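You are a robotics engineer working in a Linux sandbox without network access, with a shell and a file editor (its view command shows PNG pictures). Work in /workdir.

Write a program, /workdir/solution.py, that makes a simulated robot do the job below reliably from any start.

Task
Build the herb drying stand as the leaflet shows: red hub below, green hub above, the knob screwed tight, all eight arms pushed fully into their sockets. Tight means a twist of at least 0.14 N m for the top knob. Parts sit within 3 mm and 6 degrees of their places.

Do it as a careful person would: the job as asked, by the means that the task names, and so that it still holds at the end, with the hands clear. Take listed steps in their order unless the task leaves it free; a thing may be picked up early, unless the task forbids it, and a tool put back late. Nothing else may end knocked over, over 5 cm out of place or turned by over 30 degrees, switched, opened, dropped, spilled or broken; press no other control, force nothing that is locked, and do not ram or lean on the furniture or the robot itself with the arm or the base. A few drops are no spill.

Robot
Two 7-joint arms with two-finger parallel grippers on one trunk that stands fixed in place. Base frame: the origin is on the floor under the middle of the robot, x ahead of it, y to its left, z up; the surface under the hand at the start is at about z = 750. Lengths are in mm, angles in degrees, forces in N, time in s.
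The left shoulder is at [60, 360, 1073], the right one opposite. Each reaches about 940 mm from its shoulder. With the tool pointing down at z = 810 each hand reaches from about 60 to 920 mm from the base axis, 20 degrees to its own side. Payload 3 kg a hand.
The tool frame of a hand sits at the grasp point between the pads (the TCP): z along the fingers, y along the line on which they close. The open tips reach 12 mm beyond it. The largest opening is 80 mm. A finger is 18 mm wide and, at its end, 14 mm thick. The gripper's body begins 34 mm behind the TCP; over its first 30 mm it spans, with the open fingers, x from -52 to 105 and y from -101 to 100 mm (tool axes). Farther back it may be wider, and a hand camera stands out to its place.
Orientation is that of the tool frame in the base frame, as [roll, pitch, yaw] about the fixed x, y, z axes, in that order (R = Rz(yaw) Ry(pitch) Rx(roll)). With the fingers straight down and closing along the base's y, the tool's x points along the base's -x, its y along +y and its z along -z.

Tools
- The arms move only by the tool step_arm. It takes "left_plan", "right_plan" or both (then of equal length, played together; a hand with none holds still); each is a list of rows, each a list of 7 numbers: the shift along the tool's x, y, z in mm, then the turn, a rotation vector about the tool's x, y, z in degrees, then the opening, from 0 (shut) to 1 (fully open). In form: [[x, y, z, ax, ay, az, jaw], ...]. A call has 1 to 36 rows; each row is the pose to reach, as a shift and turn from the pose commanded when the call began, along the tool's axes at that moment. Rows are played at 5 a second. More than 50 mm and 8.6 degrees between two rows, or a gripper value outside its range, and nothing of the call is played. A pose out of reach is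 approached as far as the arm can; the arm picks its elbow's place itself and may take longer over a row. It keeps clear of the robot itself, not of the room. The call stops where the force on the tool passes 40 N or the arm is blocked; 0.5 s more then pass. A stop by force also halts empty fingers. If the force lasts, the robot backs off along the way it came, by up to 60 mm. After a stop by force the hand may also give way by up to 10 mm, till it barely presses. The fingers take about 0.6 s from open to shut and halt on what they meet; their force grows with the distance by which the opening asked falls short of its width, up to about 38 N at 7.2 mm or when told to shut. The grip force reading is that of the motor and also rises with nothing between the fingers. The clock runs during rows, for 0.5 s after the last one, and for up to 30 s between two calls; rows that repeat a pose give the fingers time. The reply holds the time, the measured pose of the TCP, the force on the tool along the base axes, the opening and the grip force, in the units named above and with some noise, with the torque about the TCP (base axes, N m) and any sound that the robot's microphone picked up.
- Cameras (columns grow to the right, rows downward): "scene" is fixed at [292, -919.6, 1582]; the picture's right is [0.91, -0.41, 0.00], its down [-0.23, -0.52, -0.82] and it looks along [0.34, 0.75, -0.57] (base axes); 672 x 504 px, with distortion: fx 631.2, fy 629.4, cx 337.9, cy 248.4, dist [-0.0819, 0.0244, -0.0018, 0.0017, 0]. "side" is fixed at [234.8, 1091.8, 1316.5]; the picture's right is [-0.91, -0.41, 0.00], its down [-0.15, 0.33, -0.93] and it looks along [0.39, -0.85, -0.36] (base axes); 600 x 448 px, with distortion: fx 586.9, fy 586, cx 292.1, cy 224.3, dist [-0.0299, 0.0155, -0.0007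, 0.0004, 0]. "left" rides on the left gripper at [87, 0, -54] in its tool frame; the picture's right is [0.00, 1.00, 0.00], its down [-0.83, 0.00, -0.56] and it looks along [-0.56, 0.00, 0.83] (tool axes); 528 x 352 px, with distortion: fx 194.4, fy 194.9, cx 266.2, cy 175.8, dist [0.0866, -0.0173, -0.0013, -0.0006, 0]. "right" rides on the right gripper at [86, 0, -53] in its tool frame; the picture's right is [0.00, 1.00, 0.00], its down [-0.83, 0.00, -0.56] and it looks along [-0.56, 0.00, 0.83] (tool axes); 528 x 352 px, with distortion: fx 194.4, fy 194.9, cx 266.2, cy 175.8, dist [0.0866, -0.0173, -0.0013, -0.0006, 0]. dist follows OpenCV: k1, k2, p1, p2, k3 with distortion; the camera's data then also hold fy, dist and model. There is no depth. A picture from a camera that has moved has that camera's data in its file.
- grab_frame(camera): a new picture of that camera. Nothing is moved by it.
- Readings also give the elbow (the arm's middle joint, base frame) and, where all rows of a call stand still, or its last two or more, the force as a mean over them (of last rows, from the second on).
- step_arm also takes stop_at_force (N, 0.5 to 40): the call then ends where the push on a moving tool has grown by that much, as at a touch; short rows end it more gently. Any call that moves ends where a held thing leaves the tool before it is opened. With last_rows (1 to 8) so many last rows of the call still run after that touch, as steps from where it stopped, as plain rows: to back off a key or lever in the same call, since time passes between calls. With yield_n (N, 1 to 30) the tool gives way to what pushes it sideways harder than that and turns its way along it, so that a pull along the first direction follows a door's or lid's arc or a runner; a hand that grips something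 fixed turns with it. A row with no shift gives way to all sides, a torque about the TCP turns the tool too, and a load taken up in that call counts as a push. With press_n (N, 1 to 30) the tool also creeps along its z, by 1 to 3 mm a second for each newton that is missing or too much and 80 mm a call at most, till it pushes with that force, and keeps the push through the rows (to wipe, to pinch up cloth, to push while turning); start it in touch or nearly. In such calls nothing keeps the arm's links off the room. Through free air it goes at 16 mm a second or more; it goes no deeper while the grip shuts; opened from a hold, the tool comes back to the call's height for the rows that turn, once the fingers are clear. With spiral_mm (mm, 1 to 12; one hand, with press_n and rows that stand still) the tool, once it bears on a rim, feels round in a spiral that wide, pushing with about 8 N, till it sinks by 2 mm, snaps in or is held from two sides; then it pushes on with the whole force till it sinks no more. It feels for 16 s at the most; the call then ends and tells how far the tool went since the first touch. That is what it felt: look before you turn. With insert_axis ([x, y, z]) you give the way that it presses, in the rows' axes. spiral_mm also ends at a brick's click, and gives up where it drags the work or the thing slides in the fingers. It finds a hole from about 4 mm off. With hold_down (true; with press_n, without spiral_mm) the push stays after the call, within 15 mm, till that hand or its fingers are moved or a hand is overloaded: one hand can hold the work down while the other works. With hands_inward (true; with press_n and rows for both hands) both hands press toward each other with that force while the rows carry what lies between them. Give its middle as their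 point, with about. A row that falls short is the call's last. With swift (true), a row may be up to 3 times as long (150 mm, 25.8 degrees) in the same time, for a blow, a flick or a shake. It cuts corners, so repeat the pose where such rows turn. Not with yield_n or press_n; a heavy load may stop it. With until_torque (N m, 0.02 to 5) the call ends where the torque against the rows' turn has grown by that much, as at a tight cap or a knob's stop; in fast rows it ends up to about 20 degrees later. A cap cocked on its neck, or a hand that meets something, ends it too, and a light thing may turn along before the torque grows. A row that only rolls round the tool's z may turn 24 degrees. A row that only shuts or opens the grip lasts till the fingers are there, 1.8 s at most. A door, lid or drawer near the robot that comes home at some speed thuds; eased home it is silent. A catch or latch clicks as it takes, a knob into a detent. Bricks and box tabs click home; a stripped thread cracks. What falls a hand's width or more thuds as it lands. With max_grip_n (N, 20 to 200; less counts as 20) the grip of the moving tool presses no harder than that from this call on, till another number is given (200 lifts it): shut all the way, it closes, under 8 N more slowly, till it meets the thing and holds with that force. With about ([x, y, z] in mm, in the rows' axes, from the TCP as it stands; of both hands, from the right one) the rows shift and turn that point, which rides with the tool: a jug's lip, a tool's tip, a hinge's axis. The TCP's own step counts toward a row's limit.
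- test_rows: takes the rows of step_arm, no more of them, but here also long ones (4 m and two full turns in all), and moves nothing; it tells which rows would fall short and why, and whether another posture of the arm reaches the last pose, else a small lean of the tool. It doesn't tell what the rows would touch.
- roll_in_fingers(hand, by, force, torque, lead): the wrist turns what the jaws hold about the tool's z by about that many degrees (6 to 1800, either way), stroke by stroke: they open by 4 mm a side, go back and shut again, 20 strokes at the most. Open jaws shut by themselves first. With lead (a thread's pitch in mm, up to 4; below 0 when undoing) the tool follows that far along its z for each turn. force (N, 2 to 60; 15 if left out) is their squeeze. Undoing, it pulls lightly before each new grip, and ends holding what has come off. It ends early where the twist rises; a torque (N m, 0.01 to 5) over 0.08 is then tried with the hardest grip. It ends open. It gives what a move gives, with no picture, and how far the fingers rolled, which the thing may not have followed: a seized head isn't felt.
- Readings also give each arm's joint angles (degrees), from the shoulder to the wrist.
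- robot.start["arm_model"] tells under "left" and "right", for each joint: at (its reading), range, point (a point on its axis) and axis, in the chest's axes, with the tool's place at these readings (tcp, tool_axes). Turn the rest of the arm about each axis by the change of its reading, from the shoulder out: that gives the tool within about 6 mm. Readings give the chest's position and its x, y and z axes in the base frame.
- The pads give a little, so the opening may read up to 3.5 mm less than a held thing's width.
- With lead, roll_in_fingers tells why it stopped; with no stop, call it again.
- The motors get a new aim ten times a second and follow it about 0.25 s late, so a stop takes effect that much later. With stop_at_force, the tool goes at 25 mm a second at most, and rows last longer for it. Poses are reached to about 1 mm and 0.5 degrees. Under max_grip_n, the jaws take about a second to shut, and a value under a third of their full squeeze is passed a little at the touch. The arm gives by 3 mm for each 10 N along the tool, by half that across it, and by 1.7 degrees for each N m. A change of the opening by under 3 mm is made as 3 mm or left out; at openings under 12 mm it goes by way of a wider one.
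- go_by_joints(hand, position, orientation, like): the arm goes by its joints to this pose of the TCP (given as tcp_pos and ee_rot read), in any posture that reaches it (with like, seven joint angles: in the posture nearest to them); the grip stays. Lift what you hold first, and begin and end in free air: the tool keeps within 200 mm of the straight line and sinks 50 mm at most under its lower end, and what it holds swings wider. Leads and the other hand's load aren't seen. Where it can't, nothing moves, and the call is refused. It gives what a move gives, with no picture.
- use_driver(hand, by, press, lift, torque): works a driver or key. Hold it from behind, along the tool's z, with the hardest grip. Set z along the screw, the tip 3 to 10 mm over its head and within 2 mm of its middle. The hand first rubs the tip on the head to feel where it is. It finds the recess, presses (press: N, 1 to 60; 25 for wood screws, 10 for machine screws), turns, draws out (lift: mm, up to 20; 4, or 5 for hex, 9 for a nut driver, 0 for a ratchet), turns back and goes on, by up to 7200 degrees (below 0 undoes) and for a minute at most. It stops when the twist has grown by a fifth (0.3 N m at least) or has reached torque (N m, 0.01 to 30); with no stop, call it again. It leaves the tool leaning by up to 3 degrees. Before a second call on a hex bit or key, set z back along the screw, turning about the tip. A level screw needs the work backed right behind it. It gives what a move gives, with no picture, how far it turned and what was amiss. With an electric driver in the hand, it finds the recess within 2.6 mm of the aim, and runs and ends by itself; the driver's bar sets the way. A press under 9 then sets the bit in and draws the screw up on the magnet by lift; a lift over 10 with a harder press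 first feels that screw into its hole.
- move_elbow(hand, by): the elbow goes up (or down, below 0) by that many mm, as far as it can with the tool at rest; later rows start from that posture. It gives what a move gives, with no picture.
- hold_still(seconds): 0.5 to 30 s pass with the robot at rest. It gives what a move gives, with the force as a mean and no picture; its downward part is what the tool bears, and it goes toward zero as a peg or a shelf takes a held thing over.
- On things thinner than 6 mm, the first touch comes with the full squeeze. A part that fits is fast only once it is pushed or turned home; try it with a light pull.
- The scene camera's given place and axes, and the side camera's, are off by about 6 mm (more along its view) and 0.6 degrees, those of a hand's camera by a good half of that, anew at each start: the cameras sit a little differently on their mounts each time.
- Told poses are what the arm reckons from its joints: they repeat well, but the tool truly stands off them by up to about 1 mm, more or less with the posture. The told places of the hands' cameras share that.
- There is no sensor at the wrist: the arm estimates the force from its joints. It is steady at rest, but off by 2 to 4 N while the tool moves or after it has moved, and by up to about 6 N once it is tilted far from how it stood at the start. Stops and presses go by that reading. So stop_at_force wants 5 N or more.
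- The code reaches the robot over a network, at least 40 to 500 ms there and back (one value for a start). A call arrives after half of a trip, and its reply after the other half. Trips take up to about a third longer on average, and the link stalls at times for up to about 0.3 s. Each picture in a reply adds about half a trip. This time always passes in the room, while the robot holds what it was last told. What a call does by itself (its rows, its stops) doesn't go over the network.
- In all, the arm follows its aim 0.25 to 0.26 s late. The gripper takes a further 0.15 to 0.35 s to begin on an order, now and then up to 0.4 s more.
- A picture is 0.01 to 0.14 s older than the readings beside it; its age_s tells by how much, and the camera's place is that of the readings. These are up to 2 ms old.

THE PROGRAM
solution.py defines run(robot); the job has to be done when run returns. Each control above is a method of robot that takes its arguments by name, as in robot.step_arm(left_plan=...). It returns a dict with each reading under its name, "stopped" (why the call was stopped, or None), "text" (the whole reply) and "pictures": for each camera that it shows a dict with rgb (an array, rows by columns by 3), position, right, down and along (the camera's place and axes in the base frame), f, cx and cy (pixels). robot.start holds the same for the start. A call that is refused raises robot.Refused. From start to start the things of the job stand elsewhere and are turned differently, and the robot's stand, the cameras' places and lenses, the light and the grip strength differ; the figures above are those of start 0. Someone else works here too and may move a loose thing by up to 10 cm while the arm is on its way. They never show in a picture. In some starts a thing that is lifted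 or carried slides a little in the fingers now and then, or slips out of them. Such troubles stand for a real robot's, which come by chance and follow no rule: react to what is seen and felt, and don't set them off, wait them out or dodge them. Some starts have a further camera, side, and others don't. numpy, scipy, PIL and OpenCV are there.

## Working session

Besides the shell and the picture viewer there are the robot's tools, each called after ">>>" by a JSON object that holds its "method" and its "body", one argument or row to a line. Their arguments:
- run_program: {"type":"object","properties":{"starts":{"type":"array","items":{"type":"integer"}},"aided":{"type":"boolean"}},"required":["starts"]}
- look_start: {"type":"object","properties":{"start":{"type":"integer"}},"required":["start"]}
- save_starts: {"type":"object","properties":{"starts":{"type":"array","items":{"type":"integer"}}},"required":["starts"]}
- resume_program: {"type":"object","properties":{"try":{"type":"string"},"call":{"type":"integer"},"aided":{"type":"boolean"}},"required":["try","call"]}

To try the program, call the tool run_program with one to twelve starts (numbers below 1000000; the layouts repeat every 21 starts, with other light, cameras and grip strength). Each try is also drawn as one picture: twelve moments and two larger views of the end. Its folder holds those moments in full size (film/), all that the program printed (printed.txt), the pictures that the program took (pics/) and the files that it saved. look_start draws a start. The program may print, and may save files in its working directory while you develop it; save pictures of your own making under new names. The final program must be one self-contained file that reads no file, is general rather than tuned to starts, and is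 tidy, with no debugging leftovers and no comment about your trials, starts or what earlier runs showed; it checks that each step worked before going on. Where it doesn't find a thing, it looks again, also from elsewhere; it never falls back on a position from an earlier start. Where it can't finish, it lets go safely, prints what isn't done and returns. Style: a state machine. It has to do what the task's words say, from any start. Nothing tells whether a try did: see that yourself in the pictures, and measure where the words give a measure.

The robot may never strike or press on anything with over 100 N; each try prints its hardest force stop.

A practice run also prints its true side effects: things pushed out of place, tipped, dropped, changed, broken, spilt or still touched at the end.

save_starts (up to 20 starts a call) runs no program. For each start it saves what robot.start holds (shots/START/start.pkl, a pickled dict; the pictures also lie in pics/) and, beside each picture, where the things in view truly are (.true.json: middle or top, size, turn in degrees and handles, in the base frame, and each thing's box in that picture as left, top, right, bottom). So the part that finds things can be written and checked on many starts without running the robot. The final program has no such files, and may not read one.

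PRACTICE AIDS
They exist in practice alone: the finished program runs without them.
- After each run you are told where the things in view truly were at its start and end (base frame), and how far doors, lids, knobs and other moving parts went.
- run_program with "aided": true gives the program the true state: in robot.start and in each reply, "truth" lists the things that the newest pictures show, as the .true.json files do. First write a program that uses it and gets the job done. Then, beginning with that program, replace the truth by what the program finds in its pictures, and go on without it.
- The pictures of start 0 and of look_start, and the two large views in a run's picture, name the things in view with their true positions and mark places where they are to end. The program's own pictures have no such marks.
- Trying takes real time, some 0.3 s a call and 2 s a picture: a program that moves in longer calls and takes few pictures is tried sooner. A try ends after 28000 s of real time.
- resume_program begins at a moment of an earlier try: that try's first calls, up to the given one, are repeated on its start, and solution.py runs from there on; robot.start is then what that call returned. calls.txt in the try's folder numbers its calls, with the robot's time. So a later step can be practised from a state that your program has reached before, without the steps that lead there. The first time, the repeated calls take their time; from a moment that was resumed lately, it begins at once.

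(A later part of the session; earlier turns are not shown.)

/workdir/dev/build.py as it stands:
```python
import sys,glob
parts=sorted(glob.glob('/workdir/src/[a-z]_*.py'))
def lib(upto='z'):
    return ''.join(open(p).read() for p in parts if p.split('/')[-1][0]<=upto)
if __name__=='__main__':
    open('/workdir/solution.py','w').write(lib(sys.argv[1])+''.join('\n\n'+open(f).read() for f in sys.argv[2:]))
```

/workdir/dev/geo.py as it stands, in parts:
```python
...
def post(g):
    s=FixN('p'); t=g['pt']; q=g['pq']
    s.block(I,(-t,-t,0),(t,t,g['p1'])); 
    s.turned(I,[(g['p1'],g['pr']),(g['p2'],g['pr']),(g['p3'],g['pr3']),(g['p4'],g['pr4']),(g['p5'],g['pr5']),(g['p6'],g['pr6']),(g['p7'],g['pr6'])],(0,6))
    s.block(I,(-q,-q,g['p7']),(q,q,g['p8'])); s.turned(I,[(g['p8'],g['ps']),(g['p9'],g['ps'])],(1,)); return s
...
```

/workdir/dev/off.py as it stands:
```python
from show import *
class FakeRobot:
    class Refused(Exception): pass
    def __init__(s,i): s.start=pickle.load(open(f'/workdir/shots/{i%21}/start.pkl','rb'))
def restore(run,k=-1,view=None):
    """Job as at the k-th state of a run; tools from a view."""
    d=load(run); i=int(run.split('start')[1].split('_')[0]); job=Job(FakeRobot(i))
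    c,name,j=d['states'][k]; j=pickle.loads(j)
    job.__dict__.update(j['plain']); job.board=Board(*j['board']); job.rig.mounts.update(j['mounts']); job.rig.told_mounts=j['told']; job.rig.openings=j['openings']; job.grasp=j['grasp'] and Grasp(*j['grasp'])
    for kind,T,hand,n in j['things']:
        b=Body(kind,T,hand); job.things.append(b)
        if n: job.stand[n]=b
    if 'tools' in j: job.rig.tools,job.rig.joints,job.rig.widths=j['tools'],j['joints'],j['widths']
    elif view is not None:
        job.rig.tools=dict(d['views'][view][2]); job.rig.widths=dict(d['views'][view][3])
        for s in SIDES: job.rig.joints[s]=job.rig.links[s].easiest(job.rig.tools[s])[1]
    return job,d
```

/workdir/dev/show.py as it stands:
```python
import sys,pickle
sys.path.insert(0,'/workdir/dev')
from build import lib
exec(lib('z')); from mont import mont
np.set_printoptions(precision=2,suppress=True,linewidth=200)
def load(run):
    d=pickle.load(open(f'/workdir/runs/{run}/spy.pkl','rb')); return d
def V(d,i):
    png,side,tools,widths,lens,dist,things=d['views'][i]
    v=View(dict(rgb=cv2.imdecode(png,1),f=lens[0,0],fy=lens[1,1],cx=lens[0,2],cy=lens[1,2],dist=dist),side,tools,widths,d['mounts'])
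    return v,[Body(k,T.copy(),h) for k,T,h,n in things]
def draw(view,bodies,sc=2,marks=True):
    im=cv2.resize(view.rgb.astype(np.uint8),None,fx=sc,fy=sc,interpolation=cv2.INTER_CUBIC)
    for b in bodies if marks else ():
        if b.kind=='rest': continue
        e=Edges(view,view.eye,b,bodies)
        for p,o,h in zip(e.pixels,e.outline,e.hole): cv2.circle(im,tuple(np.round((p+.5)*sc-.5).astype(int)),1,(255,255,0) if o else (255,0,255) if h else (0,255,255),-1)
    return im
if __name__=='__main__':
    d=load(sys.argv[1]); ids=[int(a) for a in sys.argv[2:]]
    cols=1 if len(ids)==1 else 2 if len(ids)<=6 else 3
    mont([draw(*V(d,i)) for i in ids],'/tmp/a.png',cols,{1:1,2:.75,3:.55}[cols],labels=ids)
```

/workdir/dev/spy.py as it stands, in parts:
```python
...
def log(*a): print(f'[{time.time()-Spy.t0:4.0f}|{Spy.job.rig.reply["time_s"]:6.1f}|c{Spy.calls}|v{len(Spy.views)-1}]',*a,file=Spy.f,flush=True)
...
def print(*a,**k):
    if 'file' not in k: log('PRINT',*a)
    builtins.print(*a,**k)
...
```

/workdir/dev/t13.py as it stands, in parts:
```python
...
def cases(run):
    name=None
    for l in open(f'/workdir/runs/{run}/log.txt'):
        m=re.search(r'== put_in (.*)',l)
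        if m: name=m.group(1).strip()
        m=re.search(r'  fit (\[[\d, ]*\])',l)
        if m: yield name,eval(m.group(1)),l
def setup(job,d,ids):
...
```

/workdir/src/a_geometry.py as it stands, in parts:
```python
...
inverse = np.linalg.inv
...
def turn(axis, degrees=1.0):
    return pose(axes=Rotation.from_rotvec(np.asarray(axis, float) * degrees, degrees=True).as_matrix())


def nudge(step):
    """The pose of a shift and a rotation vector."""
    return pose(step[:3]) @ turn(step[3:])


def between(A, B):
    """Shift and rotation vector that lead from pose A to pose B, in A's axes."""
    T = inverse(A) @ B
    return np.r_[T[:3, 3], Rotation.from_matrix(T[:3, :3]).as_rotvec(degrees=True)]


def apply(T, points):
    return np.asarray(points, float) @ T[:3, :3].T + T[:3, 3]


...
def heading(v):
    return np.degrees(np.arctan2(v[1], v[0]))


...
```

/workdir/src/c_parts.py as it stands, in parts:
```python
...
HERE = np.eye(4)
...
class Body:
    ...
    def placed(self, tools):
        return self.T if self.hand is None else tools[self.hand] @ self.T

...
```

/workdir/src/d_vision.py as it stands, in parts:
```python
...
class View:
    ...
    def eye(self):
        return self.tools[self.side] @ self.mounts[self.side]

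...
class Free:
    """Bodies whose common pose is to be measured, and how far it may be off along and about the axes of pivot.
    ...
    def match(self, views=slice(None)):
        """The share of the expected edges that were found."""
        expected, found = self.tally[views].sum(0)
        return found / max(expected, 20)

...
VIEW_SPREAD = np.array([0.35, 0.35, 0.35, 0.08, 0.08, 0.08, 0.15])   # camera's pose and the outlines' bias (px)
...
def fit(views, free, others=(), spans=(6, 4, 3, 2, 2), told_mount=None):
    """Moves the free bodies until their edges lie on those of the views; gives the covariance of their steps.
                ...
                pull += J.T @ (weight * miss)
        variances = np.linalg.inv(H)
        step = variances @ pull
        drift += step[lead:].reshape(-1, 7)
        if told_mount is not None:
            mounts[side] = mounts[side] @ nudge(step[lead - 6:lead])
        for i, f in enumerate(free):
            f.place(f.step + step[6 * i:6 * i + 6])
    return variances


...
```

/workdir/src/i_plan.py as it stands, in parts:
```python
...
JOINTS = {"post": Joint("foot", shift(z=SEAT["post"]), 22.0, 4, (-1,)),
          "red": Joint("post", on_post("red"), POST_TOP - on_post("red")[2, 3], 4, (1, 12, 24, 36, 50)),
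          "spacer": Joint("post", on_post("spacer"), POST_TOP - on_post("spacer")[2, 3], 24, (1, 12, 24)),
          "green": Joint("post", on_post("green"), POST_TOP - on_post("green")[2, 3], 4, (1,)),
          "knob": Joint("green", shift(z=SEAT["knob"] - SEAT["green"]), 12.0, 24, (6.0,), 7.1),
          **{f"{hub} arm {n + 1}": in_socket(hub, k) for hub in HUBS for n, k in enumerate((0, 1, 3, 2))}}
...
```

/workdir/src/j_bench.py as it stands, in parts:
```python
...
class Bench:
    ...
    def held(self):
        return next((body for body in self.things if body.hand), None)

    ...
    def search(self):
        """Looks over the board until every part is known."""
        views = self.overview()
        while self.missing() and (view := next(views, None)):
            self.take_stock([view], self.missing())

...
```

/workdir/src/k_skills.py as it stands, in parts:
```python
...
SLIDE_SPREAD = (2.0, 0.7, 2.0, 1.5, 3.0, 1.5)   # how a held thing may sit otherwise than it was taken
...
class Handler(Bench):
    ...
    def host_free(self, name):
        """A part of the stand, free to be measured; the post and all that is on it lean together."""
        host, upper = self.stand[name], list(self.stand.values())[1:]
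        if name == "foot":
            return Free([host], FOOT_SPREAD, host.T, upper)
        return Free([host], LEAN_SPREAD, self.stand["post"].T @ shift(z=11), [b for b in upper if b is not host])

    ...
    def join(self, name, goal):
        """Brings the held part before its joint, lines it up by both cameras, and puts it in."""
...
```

View /tmp/a.png

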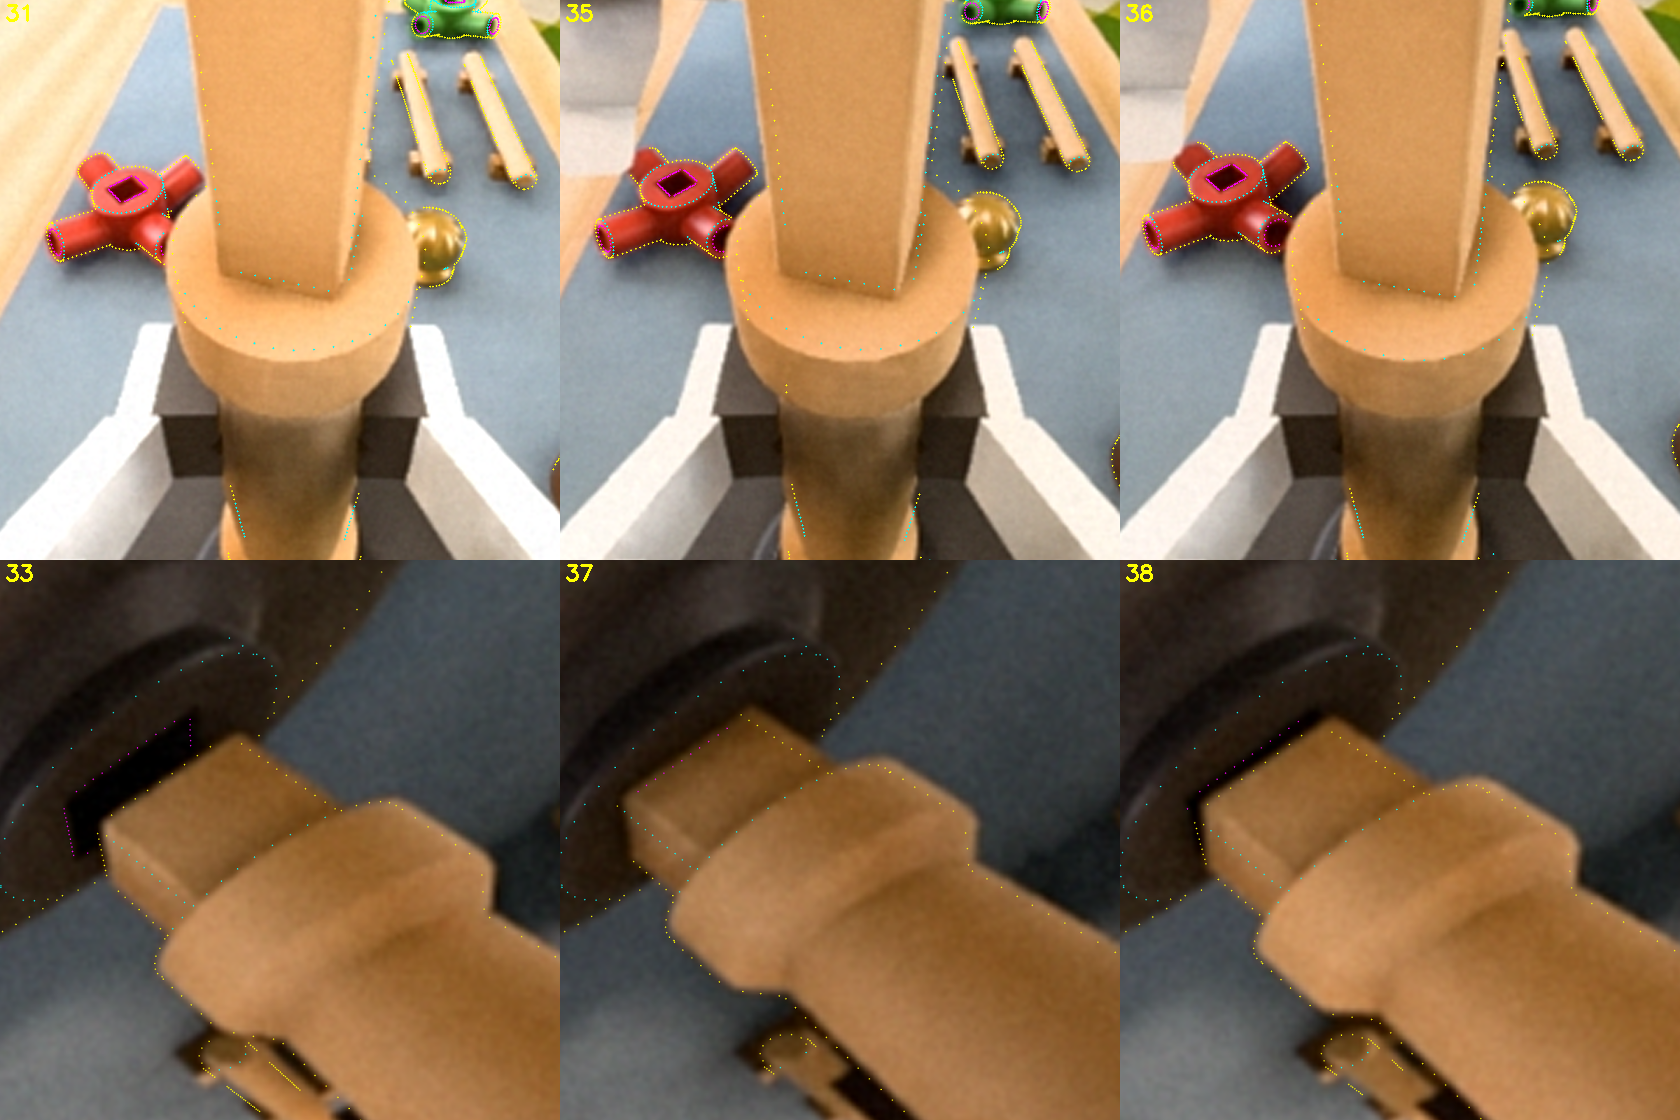

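```bash
cd /workdir/dev && cat > t18.py <<'EOF'
import re,glob,sys
for f in sorted(glob.glob(f'/workdir/runs/{sys.argv[1]}_start*/log.txt')):
    out=[];cur=None
    for l in open(f):
        m=re.search(r'== put_in (.*)',l)
        if m: cur=[m.group(1).strip().replace('red arm ','r').replace('green arm ','g'),[]]; out.append(cur)
        m=re.search(r'height (\S+) told (\S+)',l)
        if m and cur: cur[1].append(m.group(1))
        if 'STOP' in l and cur and 'roll' not in l: cur[1].append('S')
    print(f.split('/')[-2][4:],' '.join(f'{n}[{",".join(h)}]' for n,h in out if len(h)>2 or 'S' in h))
EOF
python3 t18.py 030
cat > t19.py <<'EOF'
from t13 import *
import glob
for path in sorted(glob.glob('/workdir/runs/030_start*')):
    run=path.split('/')[-1]; job,d=restore(run)
    c=[x for x in cases(run) if x[0]=='post']
    if not c: continue
    i=c[0][1][0]; last=c[-1][1][-1]
    views=setup(job,d,[i]); post=job.held; T0=post.T.copy(); out={}
    for roll in range(-20,21,4):
        post.T=T0@turn(Z,roll); f=Free([post],SLIDE_SPREAD,HERE); fit(views,[f],job.things); s=between(T0,post.T); out[round(s[5])]=max(out.get(round(s[5]),0),round(float(f.match()),2))
    fin=[x for x in V(d,last)[1] if x.hand]
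    print(run[4:],'own roll',round(heading((inverse(T0)[:3,2]))%90),out,'final',fin and round(between(T0,fin[0].T)[5],1),flush=True)
EOF
OMP_NUM_THREADS=1 python3 t19.py
```

```text
start15 post[19.5,19.5,19.9] spacer[47.2,22.4,S]
start19 
start22 r4[13.0,0.7,-0.6]
start25 green[18.4,1.3,S]
start26 
start27 
start28 
start29 knob[S,13.3,7.2]
start31 
start32 g1[14.1,2.3,-0.6] g2[S]
start33 
start34 
start15 own roll 15 {-20: 0.6, -16: 0.56, -5: 0.64, -1: 0.86, 0: 0.86, 5: 0.91, 9: 0.94, 10: 0.93, 12: 0.93, 14: 0.86} final 14.6
start19 own roll 15 {-20: 0.59, -15: 0.63, -6: 0.69, 0: 0.88, 3: 0.87, 8: 0.89, 10: 0.86, 12: 0.71, 19: 0.52} final 0.1
start22 own roll 14 {-19: 0.66, -16: 0.65, -7: 0.76, -3: 0.88, -1: 0.95, 0: 0.95, 3: 0.94, 8: 0.93, 9: 0.93, 12: 0.76, 21: 0.63} final -0.5
start25 own roll 15 {-20: 0.58, -15: 0.59, -7: 0.55, -1: 0.88, 0: 0.88, 4: 0.92, 8: 0.96, 9: 0.97, 10: 0.97, 20: 0.43} final 2.9
start27 own roll 13 {-20: 0.56, -15: 0.58, -4: 0.78, -2: 0.95, 0: 0.98, 2: 0.98, 4: 0.99, 8: 0.71, 16: 0.54, 21: 0.49} final 0.1
start28 own roll 2 {-21: 0.73, -19: 0.75, -16: 0.6, -3: 0.78, -2: 0.86, 0: 0.88, 1: 0.9, 4: 0.81, 12: 0.73, 17: 0.74, 19: 0.75} final 1.2
start29 own roll 15 {-20: 0.49, -15: 0.5, -6: 0.66, 0: 0.85, 7: 0.78, 12: 0.63, 15: 0.63, 19: 0.58} final 0.5
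start31 own roll 17 {-21: 0.63, -16: 0.52, -9: 0.63, -2: 0.75, -1: 0.86, 0: 0.89, 3: 0.87, 9: 0.83, 11: 0.78, 13: 0.74, 19: 0.58} final 0.9
start32 own roll 16 {-20: 0.59, -15: 0.6, -4: 0.77, -2: 0.91, -1: 0.89, 0: 0.9, 1: 0.95, 10: 0.95, 11: 0.93, 12: 0.91, 14: 0.79} final -1.4
start33 own roll 15 {-20: 0.67, -15: 0.65, -9: 0.72, -1: 0.91, 0: 0.93, 1: 0.93, 6: 0.85, 12: 0.96, 14: 0.97, 16: 0.82} final 0.4
start34 own roll 8 {-19: 0.53, -13: 0.74, -8: 0.96, -6: 0.97, -5: 0.96, 0: 0.83, 5: 0.8, 7: 0.84, 9: 0.78, 15: 0.48, 20: 0.54} final -4.8
```

```bash
cd /workdir && cat > solution.py <<'EOF'
def run(robot):
    for cam in ('right',):
        r=robot.grab_frame(camera=cam)
        for t in r['truth']:
            if 'post' in str(t) or 'foot' in str(t): print({k:v for k,v in t.items() if k not in ('box',)})
    print(robot.start['left_tcp_pos'],robot.start['left_ee_rot'],robot.start['left_force'],robot.start['left_ft_torque'])
EOF
cd dev; python3 - <<'EOF'
from t13 import *
d=load('030_start15')
for i in (31,35,36,39):
    v,b=V(d,i)
    for x in b:
        if x.kind in('post','foot'):
            T=x.placed(v.tools); print(i,x.kind,T[:3,3],apply(T,110.5*Z),T[:3,2],round(heading(T[:3,0]),1),v.tools['left'][:3,3])
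EOF
```

```text
31 foot [751.41 -98.83 758.99] [750.73 -99.58 869.49] [-0.01 -0.01  1.  ] -13.5 [753.1 -99.4 883. ]
31 post [ 751.08 -100.02  795.74] [ 752.21 -100.13  906.24] [ 0.01 -0.    1.  ] 78.3 [753.1 -99.4 883. ]
35 foot [751.43 -98.77 758.99] [750.66 -99.61 869.48] [-0.01 -0.01  1.  ] -13.6 [751.8 -99.1 877.5]
35 post [751.16 -99.05 790.21] [ 750.13 -100.06  900.7 ] [-0.01 -0.01  1.  ] 77.7 [751.8 -99.1 877.5]
36 foot [751.3  -98.19 759.26] [751.19 -99.41 869.76] [-0.   -0.01  1.  ] -13.6 [752.4 -99.4 871.8]
36 post [752.07 -99.66 784.74] [751.07 -99.37 895.24] [-0.01  0.    1.  ] 78.6 [752.4 -99.4 871.8]
39 foot [751.4  -98.07 759.2 ] [751.2  -99.33 869.69] [-0.   -0.01  1.  ] -13.6 [752.1 -99.4 877.5]
39 post [751.88 -99.63 790.35] [750.8  -99.37 900.84] [-0.01  0.    1.  ] 78.7 [752.1 -99.4 877.5]
```

>>> {"method": "resume_program", "body": {
  "try": "030_start15",
  "call": 113,
  "aided": true
}}

```text
start 15: the program ran to its end; ended at 291 s after 1 calls; force stops 0; side effects: ht post is still touched; picture: runs/031_start15/film.png
truly, at the start (base frame, mm): herb stand post middle [850.0, 141.0, 782.0], turned 157.0 degrees; hub spacer middle [648.0, -136.0, 774.0], turned -112.0 degrees; drying arm middle [770.0, 145.0, 773.0], turned 0.0 degrees; drying arm middle [724.0, 145.0, 773.0], turned 0.0 degrees; drying arm middle [678.0, 145.0, 773.0], turned 0.0 degrees; drying arm middle [632.0, 145.0, 773.0], turned 0.0 degrees; red hub middle [838.0, -250.0, 772.0], turned -45.0 degrees; drying arm middle [770.0, -345.0, 773.0], turned 0.0 degrees; drying arm middle [724.0, -345.0, 773.0], turned 0.0 degrees; drying arm middle [678.0, -345.0, 773.0], turned 0.0 degrees; drying arm middle [632.0, -345.0, 773.0], turned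 0.0 degrees; green hub middle [911.0, -418.0, 765.0], turned 80.0 degrees; top knob middle [691.0, -231.0, 775.0], turned 174.0 degrees; herb stand work board middle [740.0, -100.0, 765.0], turned -90.0 degrees
truly, at the end (base frame, mm): herb stand post middle [752.0, -101.0, 895.0], turned -107.0 degrees; hub spacer middle [648.0, -136.0, 774.0], turned -112.0 degrees; drying arm middle [770.0, 145.0, 773.0], turned 0.0 degrees; drying arm middle [724.0, 145.0, 773.0], turned 0.0 degrees; drying arm middle [678.0, 145.0, 773.0], turned 0.0 degrees; drying arm middle [632.0, 145.0, 773.0], turned 0.0 degrees; red hub middle [838.0, -250.0, 772.0], turned -45.0 degrees; drying arm middle [770.0, -345.0, 773.0], turned 0.0 degrees; drying arm middle [724.0, -345.0, 773.0], turned 0.0 degrees; drying arm middle [678.0, -345.0, 773.0], turned 0.0 degrees; drying arm middle [632.0, -345.0, 773.0], turned 0.0 degrees; green hub middle [638.0, -480.0, 772.0], turned 91.0 degrees; top knob middle [691.0, -231.0, 775.0], turned 174.0 degrees; herb stand foot middle [752.0, -100.0, 773.0], turned -103.0 degrees; herb stand work board middle [740.0, -100.0, 765.0], turned -90.0 degrees; herb stand leaflet middle [1061.0, -56.0, 883.0], turned -97.0 degrees
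truly, parts that move: kitchen scale tare button slides from 0 (shut) to 2 (open) mm: -0 at the start, -0 to -0 on the way, -0 at the end
{'name': 'herb stand post', 'centre': [752.0, -101.0, 895.0], 'size': [30.0, 30.0, 221.0], 'yaw': -107.0, 'tilt': 1, 'foot_top_z': [784.0, 1006.0]}
{'name': 'hub spacer', 'centre': [648.0, -136.0, 774.0], 'size': [30.0, 30.0, 30.0], 'yaw': -112.0, 'tilt': 0, 'foot_top_z': [759.0, 789.0]}
{'name': 'drying arm', 'centre': [770.0, 145.0, 773.0], 'size': [12.0, 12.0, 130.0], 'yaw': 0.0, 'tilt': 90, 'foot_top_z': [767.0, 779.0]}
{'name': 'drying arm', 'centre': [724.0, 145.0, 773.0], 'size': [12.0, 12.0, 130.0], 'yaw': 0.0, 'tilt': 90, 'foot_top_z': [767.0, 779.0]}
{'name': 'drying arm', 'centre': [678.0, 145.0, 773.0], 'size': [12.0, 12.0, 130.0], 'yaw': 0.0, 'tilt': 90, 'foot_top_z': [767.0, 779.0]}
{'name': 'drying arm', 'centre': [632.0, 145.0, 773.0], 'size': [12.0, 12.0, 130.0], 'yaw': 0.0, 'tilt': 90, 'foot_top_z': [767.0, 779.0]}
{'name': 'red hub', 'centre': [838.0, -250.0, 772.0], 'size': [82.0, 82.0, 26.0], 'yaw': -45.0, 'tilt': 0, 'foot_top_z': [759.0, 785.0]}
{'name': 'drying arm', 'centre': [770.0, -345.0, 773.0], 'size': [12.0, 12.0, 130.0], 'yaw': 0.0, 'tilt': 90, 'foot_top_z': [767.0, 779.0]}
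{'name': 'drying arm', 'centre': [724.0, -345.0, 773.0], 'size': [12.0, 12.0, 130.0], 'yaw': 0.0, 'tilt': 90, 'foot_top_z': [767.0, 779.0]}
{'name': 'drying arm', 'centre': [678.0, -345.0, 773.0], 'size': [12.0, 12.0, 130.0], 'yaw': 0.0, 'tilt': 90, 'foot_top_z': [767.0, 779.0]}
{'name': 'drying arm', 'centre': [632.0, -345.0, 773.0], 'size': [12.0, 12.0, 130.0], 'yaw': 0.0, 'tilt': 90, 'foot_top_z': [767.0, 779.0]}
{'name': 'green hub', 'centre': [638.0, -480.0, 772.0], 'size': [68.0, 68.0, 26.0], 'yaw': 91.0, 'tilt': 0, 'foot_top_z': [759.0, 785.0]}
{'name': 'top knob', 'centre': [691.0, -231.0, 775.0], 'size': [28.0, 28.0, 33.0], 'yaw': 174.0, 'tilt': 0, 'foot_top_z': [759.0, 792.0]}
{'name': 'herb stand foot', 'centre': [752.0, -100.0, 773.0], 'size': [120.0, 120.0, 28.0], 'yaw': -103.0, 'tilt': 0, 'foot_top_z': [759.0, 787.0]}
{'name': 'herb stand work board', 'centre': [740.0, -100.0, 765.0], 'size': [840.0, 300.0, 30.0], 'yaw': -90.0, 'tilt': 0, 'foot_top_z': [750.0, 780.0]}
{'name': 'herb stand leaflet', 'centre': [1061.0, -56.0, 883.0], 'size': [420.0, 193.0, 265.0], 'yaw': -97.0, 'tilt': 0, 'foot_top_z': [750.0, 1015.0]}
[752.5, -99.2, 871.8] [-176.2, -84.9, -94.7] [-3.3, 2.8, 5.2] [0.27, -0.19, 0.16]
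```

```bash
cd /workdir/dev && cat > t20.py <<'EOF'
import sys,glob
sys.path.insert(0,'/workdir/dev')
import build
_lib=build.lib
build.lib=lambda u:_lib(u).replace('    return variances\n','    fit.drift=drift\n    return variances\n')
from t13 import *
VIEW_SPREAD[:3]=2.0
for run in sys.argv[1:]:
    job,d=restore(run); out=[]; done=set()
    for name,ids,l in cases(run):
        if len(ids)!=3 or name in done or 'arm' in name and name[-1] in '23': continue
        if len({d['views'][i][1] for i in ids[1:]})!=1: continue
        done.add(name); views=setup(job,d,ids)
        if not job.held: continue
        free=host,part=job.host_free(JOINTS[name].host),Free([job.held],SLIDE_SPREAD,HERE)
        host.spread=host.spread*[3,3,3,1,1,1]
        fit(views,free,job.things,(8,6,4,3,2,2))
        p=job.held.placed(job.rig.tools)[:3,3]
        w=[apply(v.eye@nudge(dr[:6])@inverse(v.eye),p)-p for v,dr in zip(views,fit.drift)]
        out.append(f'{name[:1]+name[-1:]}{views[0].side[0].upper()} {np.round(w[1]-w[0],1)}{np.round(w[2]-w[0],1)}')
    print(run[9:],' '.join(out),flush=True)
EOF
(OMP_NUM_THREADS=1 python3 t20.py 030_start{15,19,22,25,27,28} > /tmp/o1.txt &) ; OMP_NUM_THREADS=1 python3 t20.py 030_start{29,31,32,33,34}; sleep 5; cat /tmp/o1.txt
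```

```text
29 ptL [-0.3 -1.5  0.2][-1.9  0.  -0.5] rdR [-0.2 -0.  -0.4][ 0.4  0.  -0.3] srL [-0.6 -0.3  0. ][-0.5 -0.4  0.3] gnR [ 0.1 -1.  -0.1][ 0.2 -0.4  0.5] kbL [-0.4  0.1  1. ][-0.5  0.7  0.8] r1L [0.6 1.5 1.2][-0.7  0.8  1. ] g1R [-1.8 -1.4 -0.8][-1.9 -0.7 -0.1] g4L [-0.1 -0.4  1.3][-0.9 -0.9  1.3]
31 ptL [ 1.3  1.4 -0. ][1.6 2.5 2. ] rdR [ 1.1  0.1 -0. ][ 0.9 -0.6 -0.6] srL [0.7 1.4 0.4][0.4 1.1 1.1] gnR [-0.7 -0.9 -0.8][-0.9 -0.6 -0.8] kbR [ 0.1 -0.7 -0.9][-0.7  0.6  0.3] r1R [-0.6 -0.4 -0.3][0.6 1.4 0.2] r4L [-0.5 -0.4  1.2][-0.2  0.1  0.7] g1L [-0.4 -0.4  1.3][-0.2  0.2  1.3] g4R [ 0.4 -0.2 -0.5][-0.6  2.1 -0.7]
32 ptL [-2.2  0.1  0.7][-0.6  1.3 -0.5] srR [ 0.4 -1.4  2.8][-0.4 -0.8  1.7] kbR [-0.7 -1.3  0.3][-0.8 -1.7  0.5] r1R [-0.3  0.3  0.5][ 0.1 -0.2  0. ] g1R [ 0.5 -0.2  0.8][0.9 0.6 1.6] g4R [-0.9  0.6 -0.1][-0.6  0.5  0.4]
33 ptL [ 0.5  1.2 -0.3][-0.1  1.2  0.1] srL [ 0.8 -3.6  0.8][ 1.  -0.2  0.7] gnR [ 0.8 -0.1 -0.2][ 0.5 -0.1 -0.9] kbR [ 0.4  1.1 -0.7][ 1.   0.2 -0.3] r1R [ 0.4  1.3 -0. ][1.1 1.4 0.8] r4L [-0.5  0.2  1.4][-0.7  0.4  0.8] g1L [ 0.4  0.8 -0.1][-0.4  0.8  0.3] g4R [ 0.  -0.2  0.7][-0.3 -0.3  1. ]
34 ptL [ 1.4  1.7 -1.3][ 0.2  1.6 -0.2] srL [ 1.5 -0.1 -0. ][ 1.1 -0.3  0. ] gnR [-0.1 -1.  -0. ][-1.  -0.7 -0. ] kbR [-1.3 -1.  -0. ][-0.9 -0.4  0.1] r1R [ 0.9 -0.1  1.4][ 0.9 -0.3  1.5] r4L [-1.5  0.1  1.6][-1.2 -0.8  0.9] g1L [ 0.4 -0.1 -0.8][ 0.4 -0.2 -0.7] g4R [-2.2  1.7  0.7][-2.6 -0.2  0.6]
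15 ptL [ 2.3  1.7 -1.4][ 1.7  1.4 -2. ] srR [ 0.3 -2.1  1.6][ 1.  -1.   2.6]
19 ptL [ 0.1 -1.   0.5][ 0.2 -1.1  0.7] rdR [0.4 1.1 0.1][0.  0.8 0.2] srL [ 0.1 -1.2  0.3][ 0.  -0.7  0. ] gnL [ 0.4 -0.7 -0.3][ 0.2  0.4 -1.1] kbL [ 0.3 -1.1  0.1][ 0.3 -0.7 -0.1] r1L [ 0.   0.3 -0. ][ 0.9 -0.8  0.7] r4R [-0.3 -0.4  0.6][-0.2  0.4  0.6] g1R [-0.5 -0.6  0.2][-0.3  0.3 -0.5] g4L [-0.  -1.2  0.9][-0.5 -0.6  1.5]
22 ptL [-0.3  0.2 -1.5][-0.4  0.7  0.3] srR [ 0.9 -1.7  0.6][ 0.6 -1.3  0.6] gnR [ 0.5 -0.   0.5][0.1 0.1 0.8] kbR [ 1.  -0.3 -0. ][ 0.7  0.1 -0.3] r1R [1.7 0.3 1.4][0.7 0.5 0.8] r4L [-0.9 -0.   0.5][-0.1 -0.4 -0.7] g1L [-1.3  0.7  1.5][-1.8 -0.2  0.5] g4R [0.7 0.5 0.5][-0.1 -0.4  0.3]
25 ptL [ 1.1  0.5 -1.1][ 1.3  1.8 -0. ] srR [-0.7 -0.2  2.2][-0.2 -0.7  1.9] gnR [-0.  -0.2  0.5][-0.1 -0.2 -0.1] kbR [-0.9  0.   0.1][-0.3  0.1  0.4] r1R [0.2 0.9 0.1][-0.2  0.6 -0.4] r4L [-2.  -1.4 -1.8][-1.7 -1.7 -1.1] g1L [0.2 0.8 1.2][ 0.1 -1.  -0.2] g4R [-1.   0.7  0.5][-2.2  1.6 -0.5]
27 ptL [ 0.4 -0.4  0.2][ 0.7 -0.3  0.7] srL [ 0.5 -0.3  2.2][0.9 0.2 0.2] kbR [-0.2  0.6  0. ][ 0.1  0.6 -0.7] r1R [ 1.1 -0.5  0.5][ 0.4  0.1 -0.2] r4L [-0.6 -0.2  0.6][-0.4 -0.6  0.8] g1L [ 0.7  0.1 -0.2][ 0.2 -0.2 -0.1] g4R [0.  1.5 0.3][-0.3  1.1  0.1]
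28 ptL [-1.4 -1.3 -0.2][-0.3 -0.4 -0.6] srR [0.8 0.  0.1][0.8 0.  0.9] gnR [ 1.  -0.3 -0.2][ 0.1 -0.4 -0.3]
```

```bash
cd /workdir/runs && grep -v vantage 030_start28/log.txt | cut -c1-260 | awk '/== gather/{p=1} /== fetch post/{p=0} /== fetch knob/{c++; p=(c==1)} /== recover/{p=0} /stock/&&!s++{print} p'; echo; grep -v vantage 030_start15/log.txt | cut -c1-260 | awk '/== gather/{p=1} /== fetch post/{p=0} /== recover/{p=0} p'; grep stock 030_start26/log.txt | head -1;  cd ..; python3 dev/show.py 030_start26 0 1 2 19 20 21
```

```text
[ 222|  21.9|c10|v2] stock [('foot', 788, 47, 769), ('red', 655, -25, 772), ('green', 840, -297, 772), ('spacer', 636, 69, 774), ('knob', 907, 82, 767), ('post', 851, 300, 783), ('arm', 634, -196, 773), ('arm', 726, -196, 773), ('arm', 677, 293, 773), ('arm', 
[ 463| 155.9|c45|v15] == gather post
[ 464| 155.9|c45|v15]   plan green [ 837.01 -299.88  771.55] right c0.9 w42.8 lean8 z17 tilt8/8 gc0.0
[ 466| 155.9|c45|v15]   plan knob [908.73  84.43 767.43] left c9.6 w27.9 lean39 z24 tilt39/40 gc0.2
[ 884| 418.1|c200|v74] == fetch knob
[ 900| 435.6|c207|v75]   measure knob [75] 0.98 [85] [-0.6  -0.72 -0.19 -0.04 -0.02 -0.  ]
[ 900| 435.6|c207|v75]   located knob [908.1   83.69 766.81] [-0.  0.  1.]
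[ 902| 435.6|c207|v75]   plan knob [908.1   83.69 766.81] NONE
[ 903| 435.6|c207|v75]   plan knob [908.1   83.69 766.81] NONE
[ 903| 435.6|c207|v75] PRINT fetch: the knob lies where no hand can take it

[ 422| 156.6|c51|v15] == gather post
[ 426| 156.6|c51|v15]   plan red [ 838.66 -250.7   771.39] right c4.7 w42.8 lean8 z17 tilt8/8 gc1.7
[ 426| 156.6|c51|v15]   plan green [ 912.72 -420.57  763.35] NONE
[ 442| 164.5|c54|v16]   measure green [16] 0.91 [274] [-1.02  2.7   2.05 -0.41 -0.25  0.11]
[ 442| 164.5|c54|v16]   located green [ 910.61 -418.4   765.43] [0.13 0.06 0.99]
[ 446| 164.5|c54|v16]   plan green [ 910.61 -418.4   765.43] NONE
[ 446| 164.5|c54|v16] PRINT gather: the green lies where no hand can take it
[ 485| 179.9|c60|v19] == gather post
[ 487| 179.9|c60|v19]   plan red [ 838.66 -250.7   771.39] right c4.7 w42.8 lean8 z17 tilt8/7 gc1.7
[ 487| 179.9|c60|v19]   plan green [ 910.61 -418.4   765.43] NONE
[ 502| 187.5|c62|v20]   measure green [20] 0.93 [280] [ 0.11  0.72 -0.14  0.03 -0.45  0.17]
[ 502| 187.5|c62|v20]   located green [ 910.37 -417.65  765.36] [0.12 0.05 0.99]
[ 505| 187.5|c62|v20]   plan green [ 910.37 -417.65  765.36] NONE
[ 505| 187.5|c62|v20] PRINT gather: the green lies where no hand can take it
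[ 538| 202.2|c68|v23] == gather post
[ 540| 202.2|c68|v23]   plan red [ 838.66 -250.7   771.39] right c4.7 w42.8 lean8 z17 tilt8/7 gc1.7
[ 540| 202.2|c68|v23]   plan green [ 910.37 -417.65  765.36] NONE
[ 547| 209.1|c70|v24]   measure green [24] 0.94 [280] [ 0.33 -0.47  0.22  0.43  0.55 -0.06]
[ 547| 209.1|c70|v24]   located green [ 910.88 -417.98  765.64] [0.13 0.05 0.99]
[ 554| 209.1|c70|v24]   plan green [ 910.88 -417.98  765.64] right c5.6 w42.8 lean30 z16 tilt23/30 gc0.3
[ 557| 213.9|c73|v25]   measure green [24, 25] 0.93 [280 260] [-0.18  0.1   0.25 -0.2   0.07 -0.22]
[ 560| 219.1|c76|v25]   took 44.5 36.2
[ 563| 221.7|c78|v26]   measure green [26] 0.91 [226] [-1.1   0.34 -1.19  0.2   4.55  0.39]
[ 198|  21.3|c11|v2] stock [('foot', 786, -151, 769), ('red', 834, -302, 772), ('green', 905, -442, 765), ('spacer', 611, -152, 774), ('knob', 674, -287, 776), ('arm', 626, -396, 773), ('arm', 673, -396, 773), ('arm', 765, -396, 773), ('arm', 719, -396, 773), ('arm', 719, 95, 765), ('arm', 624, 97, 765), ('arm', 766, 95, 765), ('arm', 852, 38, 773)]
```

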